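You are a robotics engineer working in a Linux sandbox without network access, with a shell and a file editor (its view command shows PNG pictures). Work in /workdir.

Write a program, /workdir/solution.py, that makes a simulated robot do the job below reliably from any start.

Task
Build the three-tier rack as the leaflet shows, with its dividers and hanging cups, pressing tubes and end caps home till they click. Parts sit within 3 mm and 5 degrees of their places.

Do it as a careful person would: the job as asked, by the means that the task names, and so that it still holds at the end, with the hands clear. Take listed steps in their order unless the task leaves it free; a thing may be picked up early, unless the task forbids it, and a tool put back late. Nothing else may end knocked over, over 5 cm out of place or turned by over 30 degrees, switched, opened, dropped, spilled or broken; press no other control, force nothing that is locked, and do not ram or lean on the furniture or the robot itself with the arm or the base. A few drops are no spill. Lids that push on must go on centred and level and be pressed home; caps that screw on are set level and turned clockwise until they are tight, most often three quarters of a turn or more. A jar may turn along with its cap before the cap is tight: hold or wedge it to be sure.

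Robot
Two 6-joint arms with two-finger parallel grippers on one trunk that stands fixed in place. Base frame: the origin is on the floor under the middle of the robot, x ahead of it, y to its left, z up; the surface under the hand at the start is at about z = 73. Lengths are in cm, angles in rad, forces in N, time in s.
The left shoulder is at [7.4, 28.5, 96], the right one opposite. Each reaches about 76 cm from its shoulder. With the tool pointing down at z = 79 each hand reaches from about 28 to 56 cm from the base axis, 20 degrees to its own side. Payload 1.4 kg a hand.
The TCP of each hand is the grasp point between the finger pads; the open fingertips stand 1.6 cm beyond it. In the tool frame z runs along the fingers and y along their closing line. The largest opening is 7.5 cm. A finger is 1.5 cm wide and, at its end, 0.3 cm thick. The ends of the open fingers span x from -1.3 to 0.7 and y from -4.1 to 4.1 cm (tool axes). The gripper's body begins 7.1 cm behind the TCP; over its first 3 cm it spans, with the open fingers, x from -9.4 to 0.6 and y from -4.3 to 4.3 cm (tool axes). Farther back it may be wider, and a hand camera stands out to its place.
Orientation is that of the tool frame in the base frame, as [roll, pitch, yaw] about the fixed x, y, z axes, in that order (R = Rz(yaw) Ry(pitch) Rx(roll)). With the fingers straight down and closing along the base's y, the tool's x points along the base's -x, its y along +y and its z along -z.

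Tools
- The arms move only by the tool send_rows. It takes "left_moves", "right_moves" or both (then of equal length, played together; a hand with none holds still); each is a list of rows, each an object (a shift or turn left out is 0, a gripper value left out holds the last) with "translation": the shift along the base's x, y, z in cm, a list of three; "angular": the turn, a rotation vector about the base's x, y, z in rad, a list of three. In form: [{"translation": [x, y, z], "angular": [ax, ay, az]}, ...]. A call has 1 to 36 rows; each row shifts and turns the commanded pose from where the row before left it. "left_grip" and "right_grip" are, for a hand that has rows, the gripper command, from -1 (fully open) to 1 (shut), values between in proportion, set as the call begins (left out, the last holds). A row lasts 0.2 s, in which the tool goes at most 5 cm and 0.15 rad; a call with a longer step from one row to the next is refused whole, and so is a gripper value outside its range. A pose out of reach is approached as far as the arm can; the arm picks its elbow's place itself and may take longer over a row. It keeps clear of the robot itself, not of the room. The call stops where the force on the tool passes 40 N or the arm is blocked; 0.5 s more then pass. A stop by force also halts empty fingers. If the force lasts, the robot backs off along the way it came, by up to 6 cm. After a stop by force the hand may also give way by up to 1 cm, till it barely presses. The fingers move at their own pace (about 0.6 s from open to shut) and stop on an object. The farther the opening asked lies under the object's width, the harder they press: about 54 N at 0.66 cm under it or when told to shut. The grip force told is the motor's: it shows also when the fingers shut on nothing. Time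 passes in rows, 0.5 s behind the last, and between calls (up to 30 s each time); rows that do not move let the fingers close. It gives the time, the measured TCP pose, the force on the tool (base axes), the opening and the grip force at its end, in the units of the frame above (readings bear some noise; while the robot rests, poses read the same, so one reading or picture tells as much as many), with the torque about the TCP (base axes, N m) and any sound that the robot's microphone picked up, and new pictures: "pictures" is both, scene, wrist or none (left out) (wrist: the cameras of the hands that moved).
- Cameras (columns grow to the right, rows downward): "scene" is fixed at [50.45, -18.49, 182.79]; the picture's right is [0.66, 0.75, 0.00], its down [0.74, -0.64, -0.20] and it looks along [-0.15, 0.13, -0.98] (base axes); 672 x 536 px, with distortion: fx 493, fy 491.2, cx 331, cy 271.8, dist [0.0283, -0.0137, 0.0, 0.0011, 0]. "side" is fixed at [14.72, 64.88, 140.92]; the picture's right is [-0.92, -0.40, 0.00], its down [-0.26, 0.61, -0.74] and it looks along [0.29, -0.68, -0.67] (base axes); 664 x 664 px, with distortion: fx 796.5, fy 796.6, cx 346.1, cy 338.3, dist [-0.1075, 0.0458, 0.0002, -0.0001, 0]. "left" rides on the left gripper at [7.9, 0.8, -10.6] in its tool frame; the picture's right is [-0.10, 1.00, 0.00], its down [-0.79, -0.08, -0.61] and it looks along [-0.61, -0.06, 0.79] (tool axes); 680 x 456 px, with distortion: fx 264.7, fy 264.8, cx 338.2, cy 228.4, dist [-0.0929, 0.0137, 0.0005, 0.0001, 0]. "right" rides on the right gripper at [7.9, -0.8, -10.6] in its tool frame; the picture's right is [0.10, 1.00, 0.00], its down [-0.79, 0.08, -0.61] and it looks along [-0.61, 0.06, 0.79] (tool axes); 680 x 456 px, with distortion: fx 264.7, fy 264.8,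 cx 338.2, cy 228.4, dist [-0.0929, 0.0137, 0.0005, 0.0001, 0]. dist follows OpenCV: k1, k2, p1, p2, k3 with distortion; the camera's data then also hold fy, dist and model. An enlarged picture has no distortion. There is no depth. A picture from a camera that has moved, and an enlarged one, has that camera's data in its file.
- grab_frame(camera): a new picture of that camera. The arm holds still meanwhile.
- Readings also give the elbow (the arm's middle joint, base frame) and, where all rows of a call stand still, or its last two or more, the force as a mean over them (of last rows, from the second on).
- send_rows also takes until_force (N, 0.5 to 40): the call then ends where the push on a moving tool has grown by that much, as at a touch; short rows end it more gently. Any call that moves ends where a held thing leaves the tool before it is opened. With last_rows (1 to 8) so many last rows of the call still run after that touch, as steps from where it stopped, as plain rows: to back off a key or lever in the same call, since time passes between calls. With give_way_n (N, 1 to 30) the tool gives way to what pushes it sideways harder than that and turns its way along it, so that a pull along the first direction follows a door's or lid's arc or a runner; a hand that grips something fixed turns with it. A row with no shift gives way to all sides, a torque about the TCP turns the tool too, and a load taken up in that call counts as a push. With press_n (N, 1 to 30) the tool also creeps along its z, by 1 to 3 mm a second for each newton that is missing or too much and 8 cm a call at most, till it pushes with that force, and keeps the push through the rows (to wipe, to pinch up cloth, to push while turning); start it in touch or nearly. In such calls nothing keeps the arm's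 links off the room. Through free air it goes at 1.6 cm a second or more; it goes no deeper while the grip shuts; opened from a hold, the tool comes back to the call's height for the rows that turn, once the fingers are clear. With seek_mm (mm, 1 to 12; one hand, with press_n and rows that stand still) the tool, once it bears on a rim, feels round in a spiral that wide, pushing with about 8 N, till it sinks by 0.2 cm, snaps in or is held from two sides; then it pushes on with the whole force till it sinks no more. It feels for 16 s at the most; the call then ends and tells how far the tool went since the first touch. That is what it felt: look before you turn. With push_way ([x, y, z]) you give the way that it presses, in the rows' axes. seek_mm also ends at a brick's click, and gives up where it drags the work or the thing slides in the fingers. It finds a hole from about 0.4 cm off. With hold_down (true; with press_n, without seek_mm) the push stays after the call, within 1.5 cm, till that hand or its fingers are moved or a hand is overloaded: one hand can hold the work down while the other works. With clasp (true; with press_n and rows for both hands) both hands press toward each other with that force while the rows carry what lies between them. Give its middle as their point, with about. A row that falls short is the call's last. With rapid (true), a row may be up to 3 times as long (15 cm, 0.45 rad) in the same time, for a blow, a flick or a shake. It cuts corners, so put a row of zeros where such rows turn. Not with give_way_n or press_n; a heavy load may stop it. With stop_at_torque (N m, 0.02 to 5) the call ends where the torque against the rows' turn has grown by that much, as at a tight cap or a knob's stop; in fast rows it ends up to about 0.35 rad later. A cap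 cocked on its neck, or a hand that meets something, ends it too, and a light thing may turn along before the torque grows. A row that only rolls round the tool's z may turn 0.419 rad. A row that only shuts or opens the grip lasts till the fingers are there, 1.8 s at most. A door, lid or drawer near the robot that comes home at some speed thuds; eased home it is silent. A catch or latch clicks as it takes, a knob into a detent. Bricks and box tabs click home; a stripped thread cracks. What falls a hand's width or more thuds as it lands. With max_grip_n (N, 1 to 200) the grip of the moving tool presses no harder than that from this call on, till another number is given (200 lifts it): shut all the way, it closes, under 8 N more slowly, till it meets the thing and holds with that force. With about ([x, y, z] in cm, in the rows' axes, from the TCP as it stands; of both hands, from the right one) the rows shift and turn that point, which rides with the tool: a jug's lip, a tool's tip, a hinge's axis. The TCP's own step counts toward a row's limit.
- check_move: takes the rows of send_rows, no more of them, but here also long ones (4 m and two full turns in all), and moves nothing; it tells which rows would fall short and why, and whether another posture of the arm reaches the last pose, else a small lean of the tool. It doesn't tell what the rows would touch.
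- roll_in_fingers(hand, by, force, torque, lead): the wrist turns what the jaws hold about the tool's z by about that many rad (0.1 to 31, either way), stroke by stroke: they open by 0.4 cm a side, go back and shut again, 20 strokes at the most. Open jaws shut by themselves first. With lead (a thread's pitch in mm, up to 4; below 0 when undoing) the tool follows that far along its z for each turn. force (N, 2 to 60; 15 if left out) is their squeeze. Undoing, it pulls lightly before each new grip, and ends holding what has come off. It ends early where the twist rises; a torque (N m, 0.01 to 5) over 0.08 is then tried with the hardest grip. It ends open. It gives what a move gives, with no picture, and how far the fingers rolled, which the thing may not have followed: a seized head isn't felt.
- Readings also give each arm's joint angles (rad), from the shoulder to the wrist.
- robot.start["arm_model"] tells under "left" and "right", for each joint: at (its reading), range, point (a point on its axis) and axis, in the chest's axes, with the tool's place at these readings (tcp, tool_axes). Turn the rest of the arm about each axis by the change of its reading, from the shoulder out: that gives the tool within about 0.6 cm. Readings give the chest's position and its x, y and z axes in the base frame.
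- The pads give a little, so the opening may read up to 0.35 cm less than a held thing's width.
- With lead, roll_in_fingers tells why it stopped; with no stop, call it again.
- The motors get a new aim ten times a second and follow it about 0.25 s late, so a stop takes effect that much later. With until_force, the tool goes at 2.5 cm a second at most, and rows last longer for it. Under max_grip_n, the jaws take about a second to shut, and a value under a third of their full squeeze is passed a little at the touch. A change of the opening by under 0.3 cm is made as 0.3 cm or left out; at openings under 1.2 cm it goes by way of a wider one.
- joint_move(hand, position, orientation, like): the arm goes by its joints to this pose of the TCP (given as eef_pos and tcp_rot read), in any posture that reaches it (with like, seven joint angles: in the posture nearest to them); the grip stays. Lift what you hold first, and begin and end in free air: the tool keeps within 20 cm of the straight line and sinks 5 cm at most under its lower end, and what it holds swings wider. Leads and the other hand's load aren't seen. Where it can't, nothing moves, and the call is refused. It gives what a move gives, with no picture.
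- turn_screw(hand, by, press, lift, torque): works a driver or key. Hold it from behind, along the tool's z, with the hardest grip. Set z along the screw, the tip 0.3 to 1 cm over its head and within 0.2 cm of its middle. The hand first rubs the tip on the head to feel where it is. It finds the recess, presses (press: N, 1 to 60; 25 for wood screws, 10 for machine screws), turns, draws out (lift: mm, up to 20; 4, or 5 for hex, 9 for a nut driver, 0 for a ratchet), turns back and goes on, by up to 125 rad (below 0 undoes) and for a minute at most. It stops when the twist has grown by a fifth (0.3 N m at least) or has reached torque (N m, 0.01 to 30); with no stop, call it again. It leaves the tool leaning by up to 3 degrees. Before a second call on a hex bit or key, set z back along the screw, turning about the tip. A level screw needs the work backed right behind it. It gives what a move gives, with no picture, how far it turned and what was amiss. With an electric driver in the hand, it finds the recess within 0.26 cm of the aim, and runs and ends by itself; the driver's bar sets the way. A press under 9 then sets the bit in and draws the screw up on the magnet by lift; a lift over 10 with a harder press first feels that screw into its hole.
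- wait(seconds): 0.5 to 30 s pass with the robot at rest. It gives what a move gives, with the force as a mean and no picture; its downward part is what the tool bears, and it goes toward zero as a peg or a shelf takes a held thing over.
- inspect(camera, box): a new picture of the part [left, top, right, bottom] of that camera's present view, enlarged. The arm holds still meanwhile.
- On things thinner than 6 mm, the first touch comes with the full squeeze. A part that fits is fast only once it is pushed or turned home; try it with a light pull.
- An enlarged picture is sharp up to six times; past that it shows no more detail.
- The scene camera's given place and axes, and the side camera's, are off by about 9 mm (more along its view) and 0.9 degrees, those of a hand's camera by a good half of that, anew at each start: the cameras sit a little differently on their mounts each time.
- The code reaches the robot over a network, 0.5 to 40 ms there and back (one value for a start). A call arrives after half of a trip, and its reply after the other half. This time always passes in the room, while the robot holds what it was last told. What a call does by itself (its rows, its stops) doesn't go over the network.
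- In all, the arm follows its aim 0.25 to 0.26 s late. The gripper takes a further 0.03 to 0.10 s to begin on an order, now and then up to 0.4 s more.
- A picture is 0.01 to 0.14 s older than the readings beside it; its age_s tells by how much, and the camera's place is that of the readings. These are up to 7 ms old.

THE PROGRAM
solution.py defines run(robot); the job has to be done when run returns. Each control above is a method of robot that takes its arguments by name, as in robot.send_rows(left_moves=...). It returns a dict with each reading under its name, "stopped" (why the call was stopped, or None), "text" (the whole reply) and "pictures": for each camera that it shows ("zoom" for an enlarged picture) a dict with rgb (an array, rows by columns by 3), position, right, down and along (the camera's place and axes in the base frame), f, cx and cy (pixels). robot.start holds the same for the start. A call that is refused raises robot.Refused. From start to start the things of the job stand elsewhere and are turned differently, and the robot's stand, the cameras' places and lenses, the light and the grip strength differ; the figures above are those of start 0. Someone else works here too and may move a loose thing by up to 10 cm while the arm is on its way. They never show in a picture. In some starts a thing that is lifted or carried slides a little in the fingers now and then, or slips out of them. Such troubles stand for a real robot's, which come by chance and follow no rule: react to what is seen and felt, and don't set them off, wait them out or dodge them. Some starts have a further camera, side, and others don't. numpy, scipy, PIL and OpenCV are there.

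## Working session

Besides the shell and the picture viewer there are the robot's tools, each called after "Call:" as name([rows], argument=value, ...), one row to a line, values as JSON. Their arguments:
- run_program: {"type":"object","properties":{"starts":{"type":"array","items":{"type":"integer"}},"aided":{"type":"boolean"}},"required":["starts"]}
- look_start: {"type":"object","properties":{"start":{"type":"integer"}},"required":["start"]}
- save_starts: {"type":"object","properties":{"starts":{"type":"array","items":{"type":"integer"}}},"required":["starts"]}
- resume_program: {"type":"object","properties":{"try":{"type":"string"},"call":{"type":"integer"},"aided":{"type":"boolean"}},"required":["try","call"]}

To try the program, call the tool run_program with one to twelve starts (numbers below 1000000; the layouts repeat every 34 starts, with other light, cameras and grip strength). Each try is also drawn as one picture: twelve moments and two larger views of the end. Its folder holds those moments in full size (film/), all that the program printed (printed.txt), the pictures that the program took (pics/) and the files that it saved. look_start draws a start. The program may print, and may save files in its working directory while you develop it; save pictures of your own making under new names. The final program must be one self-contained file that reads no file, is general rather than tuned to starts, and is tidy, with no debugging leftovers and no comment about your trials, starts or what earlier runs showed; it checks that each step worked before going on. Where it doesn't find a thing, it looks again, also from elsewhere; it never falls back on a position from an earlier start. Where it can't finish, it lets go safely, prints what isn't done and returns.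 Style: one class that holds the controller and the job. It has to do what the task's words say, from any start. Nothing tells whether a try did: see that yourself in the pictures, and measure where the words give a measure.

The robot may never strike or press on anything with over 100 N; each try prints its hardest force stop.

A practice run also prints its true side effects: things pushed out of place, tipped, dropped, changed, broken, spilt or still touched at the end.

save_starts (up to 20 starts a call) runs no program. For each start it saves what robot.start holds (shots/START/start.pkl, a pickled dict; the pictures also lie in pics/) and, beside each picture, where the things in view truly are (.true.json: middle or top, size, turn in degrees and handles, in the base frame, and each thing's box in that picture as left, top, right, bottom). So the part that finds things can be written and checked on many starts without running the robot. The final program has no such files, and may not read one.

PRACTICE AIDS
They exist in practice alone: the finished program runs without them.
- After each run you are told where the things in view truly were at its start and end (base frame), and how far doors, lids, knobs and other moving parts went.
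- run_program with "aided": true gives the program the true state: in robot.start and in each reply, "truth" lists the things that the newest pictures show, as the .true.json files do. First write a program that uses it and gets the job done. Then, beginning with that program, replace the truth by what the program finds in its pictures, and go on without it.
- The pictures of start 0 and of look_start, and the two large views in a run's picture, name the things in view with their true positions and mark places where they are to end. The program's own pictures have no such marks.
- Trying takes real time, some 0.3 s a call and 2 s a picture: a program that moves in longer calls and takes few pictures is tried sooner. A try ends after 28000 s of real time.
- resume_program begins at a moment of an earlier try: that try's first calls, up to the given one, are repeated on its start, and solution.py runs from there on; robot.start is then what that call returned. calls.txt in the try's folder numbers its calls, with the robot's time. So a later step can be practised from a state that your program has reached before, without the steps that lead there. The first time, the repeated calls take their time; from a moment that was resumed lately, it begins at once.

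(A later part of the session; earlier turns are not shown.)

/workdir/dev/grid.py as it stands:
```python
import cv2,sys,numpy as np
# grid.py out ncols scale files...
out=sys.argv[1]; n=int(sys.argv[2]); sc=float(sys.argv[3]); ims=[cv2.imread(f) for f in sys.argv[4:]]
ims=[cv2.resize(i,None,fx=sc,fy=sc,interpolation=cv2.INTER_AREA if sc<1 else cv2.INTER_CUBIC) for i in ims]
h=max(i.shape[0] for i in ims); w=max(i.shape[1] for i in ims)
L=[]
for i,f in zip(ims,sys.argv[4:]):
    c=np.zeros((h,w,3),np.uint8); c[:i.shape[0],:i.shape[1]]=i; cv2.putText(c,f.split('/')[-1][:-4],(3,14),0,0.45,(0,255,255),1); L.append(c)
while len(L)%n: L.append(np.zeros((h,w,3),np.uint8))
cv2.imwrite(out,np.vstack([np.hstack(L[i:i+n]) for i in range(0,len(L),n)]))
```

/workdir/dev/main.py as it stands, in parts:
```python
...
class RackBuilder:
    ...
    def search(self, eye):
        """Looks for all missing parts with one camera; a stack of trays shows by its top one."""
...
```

```bash
cd /workdir; awk '$1>=570 && $1<=790' runs/030_start205/log.txt | grep -v "fit\|stops so far: [0-9]$\|glide" | sed "s/{'stops so far': [0-9]}//" | cut -c1-170 | head -120
```

```text
 573   778   grip right 0 -> 1.98 60.3
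 575   780 INSERT cap right [ 36.436   8.827 101.756] z [ 0.93   0.249 -0.27 ] strain 0.0
 581   801   grip left 7.5 -> 7.49 0.0
 594   816   push 3.0 at [ 0.043  0.189 -0.025] z 102.837 F [-0.  0.  2.] {}
 595   818   push 5.5 at [0.013 0.176 0.022] z 102.858 F [0. 0. 4.] {}
 596   819   push 0.0 at [0.071 0.189 0.101] z 102.959 F [ 1. -0. -0.] {}
 596   819 AGAIN cap [0. 0.]
 611   829   push 3.0 at [-0.097 -0.05  -0.193] z 102.571 F [-2. -3.  2.] {}
 612   830   push 5.5 at [-0.071 -0.092 -0.084] z 102.487 F [ 0. -2.  6.] {}
 613   832   push 8.0 at [-0.145  0.015 -0.021] z 102.466 F [1. 0. 8.] {}
 614   833   push 10.5 at [ 0.004 -0.176 -0.146] z 102.32 F [-1. -0. 12.] {}
 615   834   push 13.0 at [ 0.01  -0.219 -0.009] z 102.31 F [-0.  1. 13.] {}
 618   838   push 0.0 at [0.013 0.026 0.469] z 102.779 F [-0.  1.  0.] 
 618   838 AGAIN cap [0. 0.]
 624   844   push 3.0 at [ 0.031  0.061 -0.049] z 102.608 F [0. 1. 2.] 
 625   845   push 5.5 at [ 0.016  0.024 -0.076] z 102.532 F [1. 1. 6.] 
 626   846   push 8.0 at [-0.051  0.051  0.002] z 102.535 F [ 0. -0.  8.] 
 627   848   push 10.5 at [ 0.012 -0.036 -0.206] z 102.329 F [ 0.  1. 10.] 
 628   849   push 13.0 at [ 0.048 -0.115 -0.062] z 102.267 F [ 0.  1. 13.] 
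 631   853   push 0.0 at [ 0.08  -0.015  0.429] z 102.696 F [-0.  0.  1.] 
 631   853 AGAIN cap [0. 0.]
 637   858   push 3.0 at [ 0.006  0.077 -0.062] z 102.639 F [-1.  0.  3.] 
 638   860   push 5.5 at [-0.012 -0.035 -0.139] z 102.5 F [0. 1. 6.] 
 639   861   push 8.0 at [-0.12   0.086 -0.008] z 102.492 F [-1. -1.  8.] 
 640   862   push 10.5 at [-0.132  0.033 -0.105] z 102.387 F [ 0.  1. 10.] 
 643   866   push 0.0 at [0.063 0.038 0.34 ] z 102.727 F [0. 1. 1.] 
 643   866 AGAIN cap [0. 0.]
 653   876   push 3.0 at [-0.018 -0.046 -0.045] z 102.642 F [ 0. -0.  2.] 
 654   877   push 5.5 at [ 0.011 -0.045 -0.068] z 102.575 F [-0. -1.  5.] 
 655   879   push 0.0 at [-0.041  0.024  0.226] z 102.801 F [ 0. -2. -2.] 
 655   879 AGAIN cap [0. 0.]
 656   880 TROUBLE RuntimeError('the cap does not go in')
 657   882 PICK cap right [ 36.524   8.686 107.413] z [ 0.93   0.247 -0.271] strain 0.0 cost 1.137 w 1.95 to [ 37.87    9.035 101.676  -0.      0.007   0.259]
 657   882 INSERT cap right [ 36.481   8.687 101.764] z [ 0.933  0.251 -0.26 ] strain 0.0
 661   889   grip left 7.5 -> 7.49 0.0
 670   901   push 3.0 at [ 0.008  0.025 -0.028] z 102.721 F [1. 2. 4.] 
 671   903   push 5.5 at [ 0.02   0.016 -0.09 ] z 102.632 F [ 1. -0.  5.] 
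 672   904   push 8.0 at [ 0.111 -0.032 -0.005] z 102.627 F [1. 1. 9.] 
 673   905   push 10.5 at [ 0.007 -0.063 -0.187] z 102.44 F [ 1.  0. 11.] 
 674   907   push 13.0 at [ 0.092 -0.15  -0.147] z 102.293 F [ 1.  0. 13.] 
 677   910   push 0.0 at [0.036 0.015 0.474] z 102.768 F [ 0.  0. -1.] 
 677   910 REGRIP cap
 678   911   grip right 4.1 -> 4.16 0.1
 680   913   grip right 0 -> 0.0 43.7
 681   914   grip right 4.1 -> 4.16 0.1
 682   916 TROUBLE RuntimeError('the fingers missed the cap')
 682   916 PICK cap left [ 37.232   9.051 103.731] z [ 0.637 -0.005 -0.771] strain 0.0 cost 0.668 w 2.1 to [ 37.86    9.044 101.665  -0.002   0.007  -0.006]
 683   917   grip left 4.1 -> 4.11 0.0
 694   936   grip left 0 -> 1.95 60.2
 696   938 INSERT cap left [ 37.142   8.409 103.066] z [ 0.615  0.147 -0.774] strain 0.0
 699   940   grip right 7.5 -> 7.49 0.0
 713   957   push 3.0 at [ 0.105 -0.003 -0.192] z 103.327 F [ 2. -2.  4.] 
 714   958   push 5.5 at [ 0.114 -0.004 -0.077] z 103.25 F [-0.  0.  8.] 
 715   959   push 8.0 at [-0.003 -0.101 -0.083] z 103.167 F [-0. -0.  9.] 
 716   960   push 10.5 at [-0.006 -0.023 -0.044] z 103.138 F [ 2.  0. 10.] 
 717   961   push 13.0 at [-0.03  -0.007 -0.078] z 103.104 F [ 1. -0. 14.] 
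 718   962   push 15.5 at [-0.164 -0.029 -0.175] z 103.008 F [ 0.  0. 16.] 
 719   964   push 18.0 at [-0.19  -0.004 -0.208] z 102.974 F [-1.  1. 18.] 
 720   965   TEXT heard: snap
 720   965   push 20.5 at [-0.254  0.059 -0.395] z 102.787 F [-1.  1. 19.] {'heard': 'snap', 'stops so far': 4}
 721   967   TEXT heard: pop
 721   967   push 2.0 at [ 0.223 -0.004  0.111] z 103.293 F [-1.  1.  2.] {'heard': 'pop', 'stops so far': 4}
 721   967 REGRIP cap
 722   968   grip left 4.1 -> 4.16 0.0
 724   970   grip left 0 -> 1.92 59.9
 725   971   push 3.0 at [-0.008 -0.034  0.025] z 103.658 F [-0.  1.  3.] 
 726   972   push 5.5 at [ 0.034 -0.021 -0.112] z 103.546 F [-3.  3.  4.] 
 727   973   push 8.0 at [ 0.002 -0.051 -0.04 ] z 103.506 F [ 1. -1.  9.] 
 728   974   TEXT heard: snap
 728   974   push 10.5 at [-0.057 -0.149 -0.109] z 103.396 F [-1.  2. 11.] {'heard': 'snap', 'stops so far': 4}
 729   976   push 2.0 at [0.097 0.009 0.079] z 103.562 F [ 0. -0.  1.] 
 730   977   grip left 4.1 -> 4.13 0.1
 731   979 PICK cap right [ 40.354 -27.704  77.078] z [ 0.554 -0.326 -0.766] strain 0.0 cost 1.273 w 2.1 to [ 30.355   6.937 101.73    0.001   0.006   0.484]
 732   980   grip right 4.1 -> 4.11 0.0
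 740   993   grip right 0 -> 1.92 60.4
 742   994 INSERT cap right [ 29.937   6.713 103.648] z [ 0.562  0.297 -0.772] strain 0.0
 747  1009   grip left 7.5 -> 7.49 0.1
 758  1023   push 3.0 at [ 0.05  -0.222 -0.21 ] z 103.712 F [0. 0. 4.] 
 759  1024   push 5.5 at [-0.022 -0.209 -0.115] z 103.597 F [0. 1. 8.] 
 760  1025   push 8.0 at [-0.064 -0.238 -0.113] z 103.583 F [-1. -3.  6.] 
 761  1026   TEXT heard: snap
 761  1026   push 10.5 at [-0.036 -0.241 -0.262] z 103.434 F [ 0. -0. 10.] {'heard': 'snap', 'stops so far': 4}
 762  1028   push 2.0 at [-0.017 -0.122 -0.05 ] z 103.646 F [0. 0. 3.] 
 763  1030   grip right 4.1 -> 4.13 0.1
 764  1032 PICK cap right [ 40.555 -32.095  77.094] z [ 0.315 -0.56  -0.766] strain 0.0 cost 1.218 w 2.1 to [ 42.161  -8.912 101.678  -0.001   0.007   0.217]
 764  1032   grip right 4.1 -> 4.13 0.1
 771  1044   grip right 0 -> 1.92 60.1
 773  1045 INSERT cap right [ 41.408  -9.087 103.462] z [ 0.631  0.138 -0.763] strain 0.0
 775  1050   grip left 7.5 -> 7.49 0.1
 784  1058   push 3.0 at [-0.109 -0.017 -0.264] z 103.493 F [ 1. -1.  3.] 
 785  1060   push 5.5 at [-0.106 -0.018 -0.11 ] z 103.383 F [-0. -0.  6.] 
 786  1061   push 8.0 at [-0.15   0.088 -0.069] z 103.41 F [-0. -0.  8.] 
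 787  1062   TEXT heard: snap
 787  1062   push 10.5 at [-0.199 -0.027 -0.306] z 103.173 F [-1. -2.  9.] {'heard': 'snap', 'stops so far': 4}
 788  1064   push 2.0 at [-0.029 -0.082 -0.134] z 103.345 F [0. 1. 4.] 
 789  1064   grip right 4.1 -> 4.13 0.0
 790  1067 PICK cap right [ 40.674 -36.63   77.108] z [ 0.159 -0.623 -0.766] strain 0.0 cost 1.216 w 2.1 to [ 34.375 -10.696 101.751  -0.001   0.007   0.218]
 790  1067   grip right 4.1 -> 4.13 0.0
```

```bash
cd /workdir; cat dev/fake.py; cat dev/replay.py; cat dev/devlib.py | head -40; python3 - <<'E'
import re,glob,numpy as np
rows=[]
for f in sorted(glob.glob('/workdir/runs/02[5-9]*/log.txt')+glob.glob('/workdir/runs/030*/log.txt')):
    cur=None
    for l in open(f):
        if ' PICK ' in l or ' INSERT ' in l: 
            if cur: rows.append(cur)
            cur=None
        m=re.search(r'INSERT cap (\w+) \[.*?\] z \[(.*?)\]',l)
        if m: cur=dict(f=f.split('/')[3],z=-float(m[2].split()[2]),again=0,regrip=0,snap=0,tr=0,F=0,n=l.split()[0])
        if cur:
            cur['again']+='AGAIN' in l; cur['regrip']+='REGRIP' in l; cur['tr']+='TROUBLE' in l
            m=re.search(r'push (\S+) .*snap',l)
            if m: cur['snap']=1; cur['F']=float(m[1])
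    if cur: rows.append(cur)
z=np.array([r['z'] for r in rows])
for lo,hi in((-1,.3),(.3,.45),(.45,.6),(.6,.72),(.72,.85),(.85,1.1)):
    R=[r for r in rows if lo<=r['z']<hi]
    if R: print(lo,hi,len(R),{k:round(float(np.mean([r[k] for r in R])),2) for k in('again','regrip','snap','tr','F')})
E
```

```text
"""kinematic fake robot for dry runs: python dev/fake.py START"""
import sys,pickle,os,time; sys.path.insert(0,'/workdir'); import solution as S, numpy as np
from scipy.spatial.transform import Rotation
class Fake:
    class Refused(Exception): pass
    def __init__(s,n):
        s.start=pickle.load(open(f'/workdir/shots/{n}/start.pkl','rb')); s.A={h:S.arm_model(s.start,h) for h in('left','right')}
        s.T={h:S.forward(a,np.array(s.start[h+'_joint angles'])[S.JOINTS]) for h,a in s.A.items()}; s.w=dict(left=7.5,right=7.5); s.t=0
        s.M={h:np.linalg.inv(s.T[h])@S.camera_pose(s.start['pictures'][h]) for h in s.A}
    def rep(s):
        r=dict(s.start,stopped=None,pictures={},time_s=s.t,text='')
        for h,a in s.A.items(): r[h+'_joint angles']=np.insert(S.inverse(a,s.T[h]),2,0); r[h+'_width']=s.w[h]; r[h+'_eef_pos']=s.T[h][:3,3]
        return r
    def send_rows(s,**kw):
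        for h in s.A:
            rows=kw.get(h+'_moves',[]); assert len(rows)<=36; s.t+=.2*len(rows)+.25
            for r in rows:
                d=np.array(r['translation']); w=np.array(r.get('angular',[0,0,0]),float); assert np.linalg.norm(d)<=5 and np.linalg.norm(w)<=.15,(d,w)
                s.T[h][:3,3]+=d; s.T[h][:3,:3]=Rotation.from_rotvec(w).as_matrix()@s.T[h][:3,:3]
            if h+'_grip' in kw: s.w[h]=3.75*(1-kw[h+'_grip'])
        return s.rep()
    def check_move(s,**kw): return dict(text='every row is in reach')
    def wait(s,seconds): s.t+=seconds; return s.rep()
    def grab_frame(s,camera,box=None):
        p=dict(s.start['pictures'][camera]); s.t+=1
        if camera in s.A:
            C=s.T[camera]@s.M[camera]; p.update(position=C[:3,3],right=C[:3,0],down=C[:3,1],along=C[:3,2])
        return dict(stopped=None,text='',pictures={camera:p})
    inspect=grab_frame
if __name__=='__main__':
    n=int(sys.argv[1]); os.makedirs(f'/tmp/fake_start{n}',exist_ok=True); os.chdir(f'/tmp/fake_start{n}'); t=time.time(); F=Fake(n); S.run(F); print('cpu',time.time()-t,'sim',F.t)
"""replay(run_dir, upto_call) -> builder in the state when that call was about to be made (same code as the run)"""
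import sys,os,pickle,glob,numpy as np,cv2
sys.path.insert(0,'/workdir/dev'); np.set_printoptions(precision=2,suppress=True,linewidth=190)
class Stop(BaseException): pass
class Replay:
    class Refused(Exception): pass
    def __init__(s,d,upto):
        start,s.log=pickle.load(open(d+'/replies.pkl','rb')); s.n=0; s.upto=upto; s.files=sorted(glob.glob(d+'/pics/*.png'),key=lambda f:int(os.path.basename(f).split('_')[0])); s.start=s.fill(start)
    def fill(s,r):
        P={}
        for k,p in r['pictures'].items():
            for f in s.files[:8]:
                im=cv2.imread(f)[...,::-1]
                if (im.shape,int(im.sum()))==p['rgb']: s.files.remove(f); P[k]=dict(p,rgb=im.copy()); break
            else: raise KeyError((s.n,k))
        return dict(r,pictures=P)
    def __getattr__(s,name):
        def call(**kw):
            if s.n+1>=s.upto or s.n>=len(s.log): raise Stop
            nm,k,r=s.log[s.n]; s.n+=1; assert nm==name,(s.n,nm,name); return s.fill(r)
        return call
def load(d):
    src=open(d+'/solution.py').read().split("import sys; sys.path")[0]; G={'__name__':'old'}; exec(compile(src,d+'/solution.py','exec'),G); return G
def replay(d,upto,wrap=None):
    G=load(d); R=Replay(d,upto); C=G['RackBuilder']; C.note=lambda *a:None
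    b=(wrap(C,R) if wrap else C)(R)
    try: b.run()
    except Stop: pass
    return b,G
def modern(b):
    """the same state under the present code"""
    import main
    n=main.RackBuilder.__new__(main.RackBuilder); n.__dict__.update(b.__dict__); n.note=lambda *a:None; n.kit=main.kit()
    for p in n.nodes:
        if getattr(p,'name',0) in n.kit: vars(p).update(n.kit[p.name][2])
    return n
"""dev helpers used by hooks"""
import pickle,json,time,os,sys
import numpy as np
np.set_printoptions(precision=3,suppress=True,linewidth=190)
class Logged:
    """robot proxy: counts calls and keeps light copies of the replies"""
    def __init__(s,robot,keep=False):
        s.robot=robot; s.start=robot.start; s.Refused=robot.Refused; s.n=0; s.log=[]; s.keep=keep; s.tag=''; s.last=robot.start
    def light(s,r): return dict(r,pictures={k:dict(p,rgb=(p['rgb'].shape,int(p['rgb'].sum()))) for k,p in (r.get('pictures') or {}).items()})
    def __getattr__(s,name):
        def call(**kw):
            r=getattr(s.robot,name)(**kw); s.n+=1
            if 'time_s' in r: s.last=r
            if not s.keep: s.log.append((name,kw,s.light(r)))
            if s.keep: s.log.append(dict(n=s.n,name=name,tag=s.tag,kw=kw,r=r,last={k:v for k,v in s.last.items() if k!='pictures'}))
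            return r
        return call
-1 0.3 24 {'again': 0.21, 'regrip': 0.17, 'snap': 0.5, 'tr': 0.88, 'F': 5.15}
0.3 0.45 15 {'again': 0.0, 'regrip': 0.0, 'snap': 0.73, 'tr': 0.27, 'F': 8.53}
0.45 0.6 8 {'again': 0.0, 'regrip': 0.0, 'snap': 1.0, 'tr': 0.0, 'F': 9.5}
0.6 0.72 53 {'again': 0.0, 'regrip': 0.02, 'snap': 1.0, 'tr': 0.0, 'F': 10.59}
0.72 0.85 92 {'again': 0.03, 'regrip': 0.03, 'snap': 0.97, 'tr': 0.05, 'F': 10.38}
```

```bash
cd /workdir; python3 - <<'E'
import re,glob,numpy as np
for f in sorted(glob.glob('/workdir/runs/02[69]*/log.txt')+glob.glob('/workdir/runs/030*/log.txt')):
    cur=None
    for l in open(f):
        if ' PICK ' in l or ' INSERT ' in l: 
            if cur: print(*cur)
            cur=None
        m=re.search(r'INSERT cap (\w+) \[(.*?)\] z \[(.*?)\]',l)
        if m and -float(m[3].split()[2])<.55: cur=[f.split('/')[3],l.split()[0],m[1],'z%.2f'%-float(m[3].split()[2])]; z0=float(m[2].split()[2])
        if cur:
            m=re.search(r'push (\S+) at .* z (\S+)',l)
            if m: cur.append('%d:%.2f'%(float(m[1]),float(m[2])-z0)+'!'*('snap' in l))
            for k in('AGAIN','REGRIP'):
                if k in l: cur.append(k)
            if 'TROUBLE' in l: cur.append(l.split('TROUBLE')[1].strip()[:50])
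E
```

```text
026_start114 684 right z0.51 3:0.06 5:-0.05 8:-0.05 10:-0.11 13:-0.31 15:-0.51 18:-0.67 20:-0.77 23:-1.00 25:-1.08 0:0.08!
026_start129 663 right z0.33 3:0.02 5:-0.21 8:-0.41 10:-0.58 13:-0.81! 2:-0.14
026_start132 719 right z0.35 3:0.05 5:-0.13 8:-0.24 10:-0.54! 2:-0.13
026_start139 703 right z0.34 3:0.33 5:0.00 8:-0.07 10:-0.18 13:-0.50! 2:0.01
026_start141 695 right z0.51 3:0.16 5:0.07 8:-0.05 10:-0.16! 2:-0.00
026_start148 677 right z0.50 3:0.06 5:0.01 8:-0.09 10:-0.15 13:-0.59! 2:-0.01
026_start150 547 right z0.18 3:0.19 5:0.02 8:-0.16 10:-0.40! 2:0.08
026_start156 699 left z0.34 3:0.24 5:0.06 8:-0.09 10:-0.38! 2:0.04
026_start160 713 right z0.49 3:0.02 5:-0.16 8:-0.14 10:-0.32! 2:-0.10
029_start133 631 right z0.15 3:0.10 5:-0.26 8:-0.48 2:-0.15
029_start137 723 right z0.27 3:0.71 5:0.67 8:0.45 10:0.41 0:0.74 REGRIP the fingers missed the cap
029_start144 730 right z0.17 3:0.08 5:-0.09 8:-0.20 10:-0.34 2:-0.13
029_start144 783 right z0.34 3:0.05 5:-0.08 8:-0.21 10:-0.58! 2:-0.05
029_start501 642 right z-0.02 3:0.00 5:-0.11 8:-0.15 10:-0.42 13:-0.54 15:-0.86 0:0.10 REGRIP 3:0.35 5:0.23 8:0.13 10:-0.13! 2:0.21
029_start507 666 right z0.33 3:0.14 5:0.00 8:-0.06 10:-0.45! 2:-0.06
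029_start513 589 right z0.17 3:0.10 5:-0.08 8:-0.20 10:-0.43! 2:0.01
029_start522 712 right z0.34 3:0.13 5:-0.01 8:-0.09 10:-0.40 13:-0.65! 2:-0.08
029_start525 686 right z0.34 3:-0.02 5:-0.10 8:-0.20 10:-0.48 13:-0.66! 2:-0.14
029_start530 737 left z0.50 3:0.12 5:0.06 8:-0.07 10:-0.23! 2:-0.00
029_start535 742 right z0.20 3:0.09 5:-0.02 8:-0.05 10:-0.30 0:0.71 REGRIP 3:0.23 5:0.13 8:0.06 10:-0.21! 2:0.11
030_start200 679 right z0.50 3:0.27 5:-0.05 8:-0.20 10:-0.40! 2:-0.12
030_start201 666 right z0.16 3:0.67 5:-0.29! 2:-0.04
030_start203 796 right z0.17 3:-0.05 5:-0.16 8:-0.43 10:-0.70 13:-0.89! 2:-0.16
030_start205 575 right z0.27 3:1.08 5:1.10 0:1.20 AGAIN 3:0.81 5:0.73 8:0.71 10:0.56 13:0.55 0:1.02 AGAIN 3:0.85 5:0.78 8:0.78 10:0.57 13:0.51 0:0.94 AGAIN 3:0.88 5:0.74 8:0.74 10:0.63 0:0.97 AGAIN 3:0.89 5:0.82 0:1.05 AGAIN RuntimeError('the cap does not go in')
030_start205 657 right z0.26 3:0.96 5:0.87 8:0.86 10:0.68 13:0.53 0:1.00 REGRIP RuntimeError('the fingers missed the cap')
030_start207 587 right z-0.01 3:0.05 5:-0.10 8:-0.24 10:-0.39! 2:0.01
030_start208 630 right z0.51 3:0.05 5:-0.08 8:-0.17 10:-0.31! 2:-0.08
030_start209 667 right z0.34 3:0.10 5:-0.08 8:-0.10 10:-0.46 13:-0.63! 2:-0.13
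```

```bash
cd /workdir; ls runs/030_start205/ov | awk '$1>="0574" && $1<="0690"' | tr '\n' ' '; D=runs/030_start205/ov; python3 dev/grid.py /tmp/g.jpg 3 0.75 $D/0575.jpg $D/0606.jpg $D/0607.jpg $D/0666.jpg $D/0667.jpg $D/0690.jpg
```

```text
0575.jpg 0584.jpg 0585.jpg 0587.jpg 0588.jpg 0598.jpg 0599.jpg 0601.jpg 0602.jpg 0604.jpg 0605.jpg 0607.jpg 0608.jpg 0620.jpg 0621.jpg 0633.jpg 0634.jpg 0645.jpg 0646.jpg 0664.jpg 0665.jpg 0667.jpg 0668.jpg 0689.jpg [ WARN:0@0.009] global loadsave.cpp:275 findDecoder imread_('runs/030_start205/ov/0606.jpg'): can't open/read file: check file path/integrity
[ WARN:0@0.010] global loadsave.cpp:275 findDecoder imread_('runs/030_start205/ov/0666.jpg'): can't open/read file: check file path/integrity
[ WARN:0@0.011] global loadsave.cpp:275 findDecoder imread_('runs/030_start205/ov/0690.jpg'): can't open/read file: check file path/integrity
Traceback (most recent call last):
  File "/workdir/dev/grid.py", line 4, in <module>
    ims=[cv2.resize(i,None,fx=sc,fy=sc,interpolation=cv2.INTER_AREA if sc<1 else cv2.INTER_CUBIC) for i in ims]
         ~~~~~~~~~~^^^^^^^^^^^^^^^^^^^^^^^^^^^^^^^^^^^^^^^^^^^^^^^^^^^^^^^^^^^^^^^^^^^^^^^^^^^^^^
cv2.error: OpenCV(4.12.0) /io/opencv/modules/imgproc/src/resize.cpp:4208: error: (-215:Assertion failed) !ssize.empty() in function 'resize'
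```

View /tmp/g.jpg

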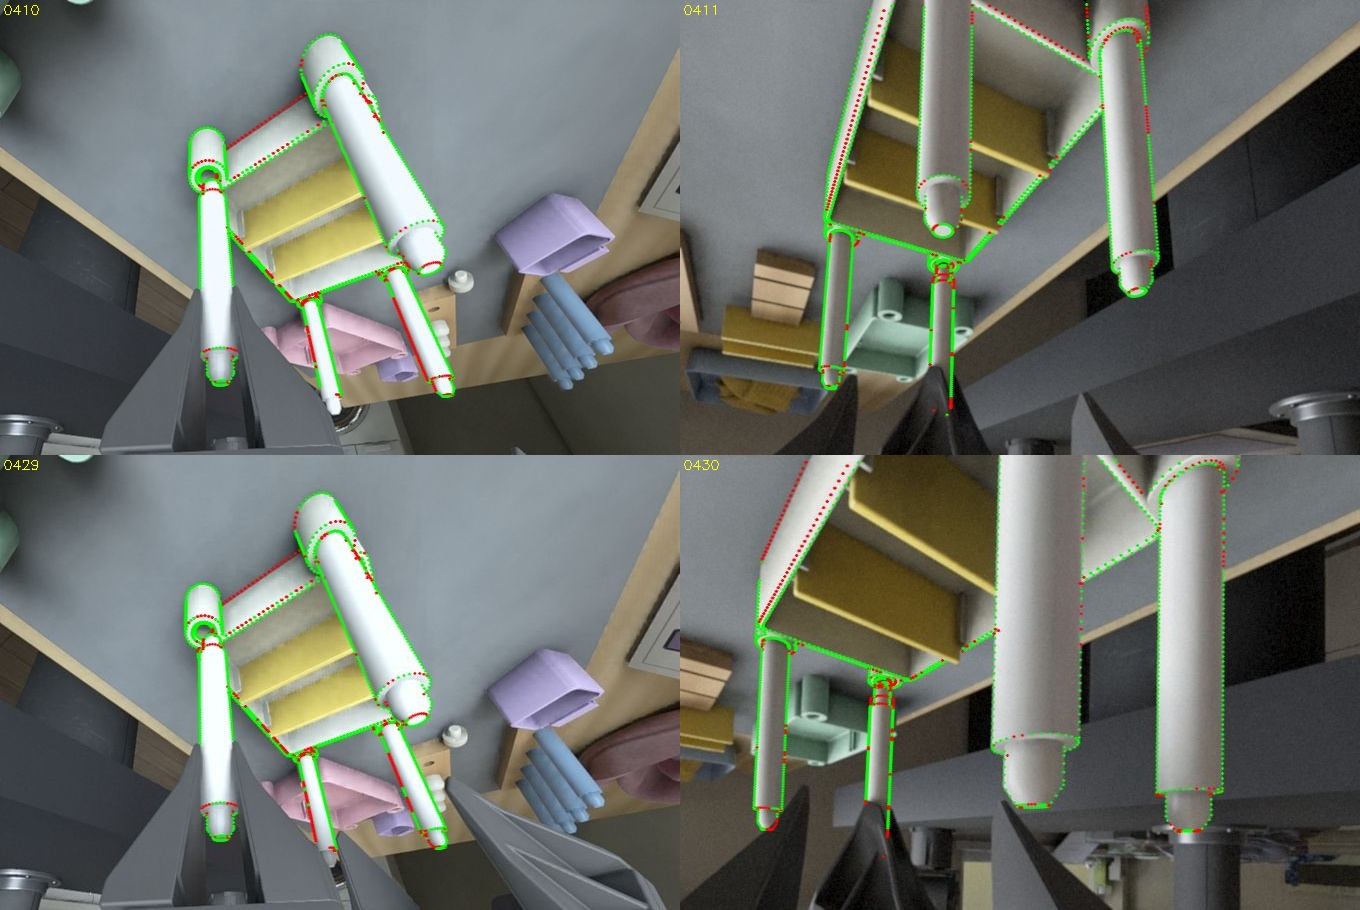

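```bash
cd /workdir; D=runs/030_start205/ov; python3 dev/grid.py /tmp/g.jpg 3 0.75 $D/0575.jpg $D/0607.jpg $D/0608.jpg $D/0667.jpg $D/0668.jpg $D/0689.jpg
```

```text
(no output)
```

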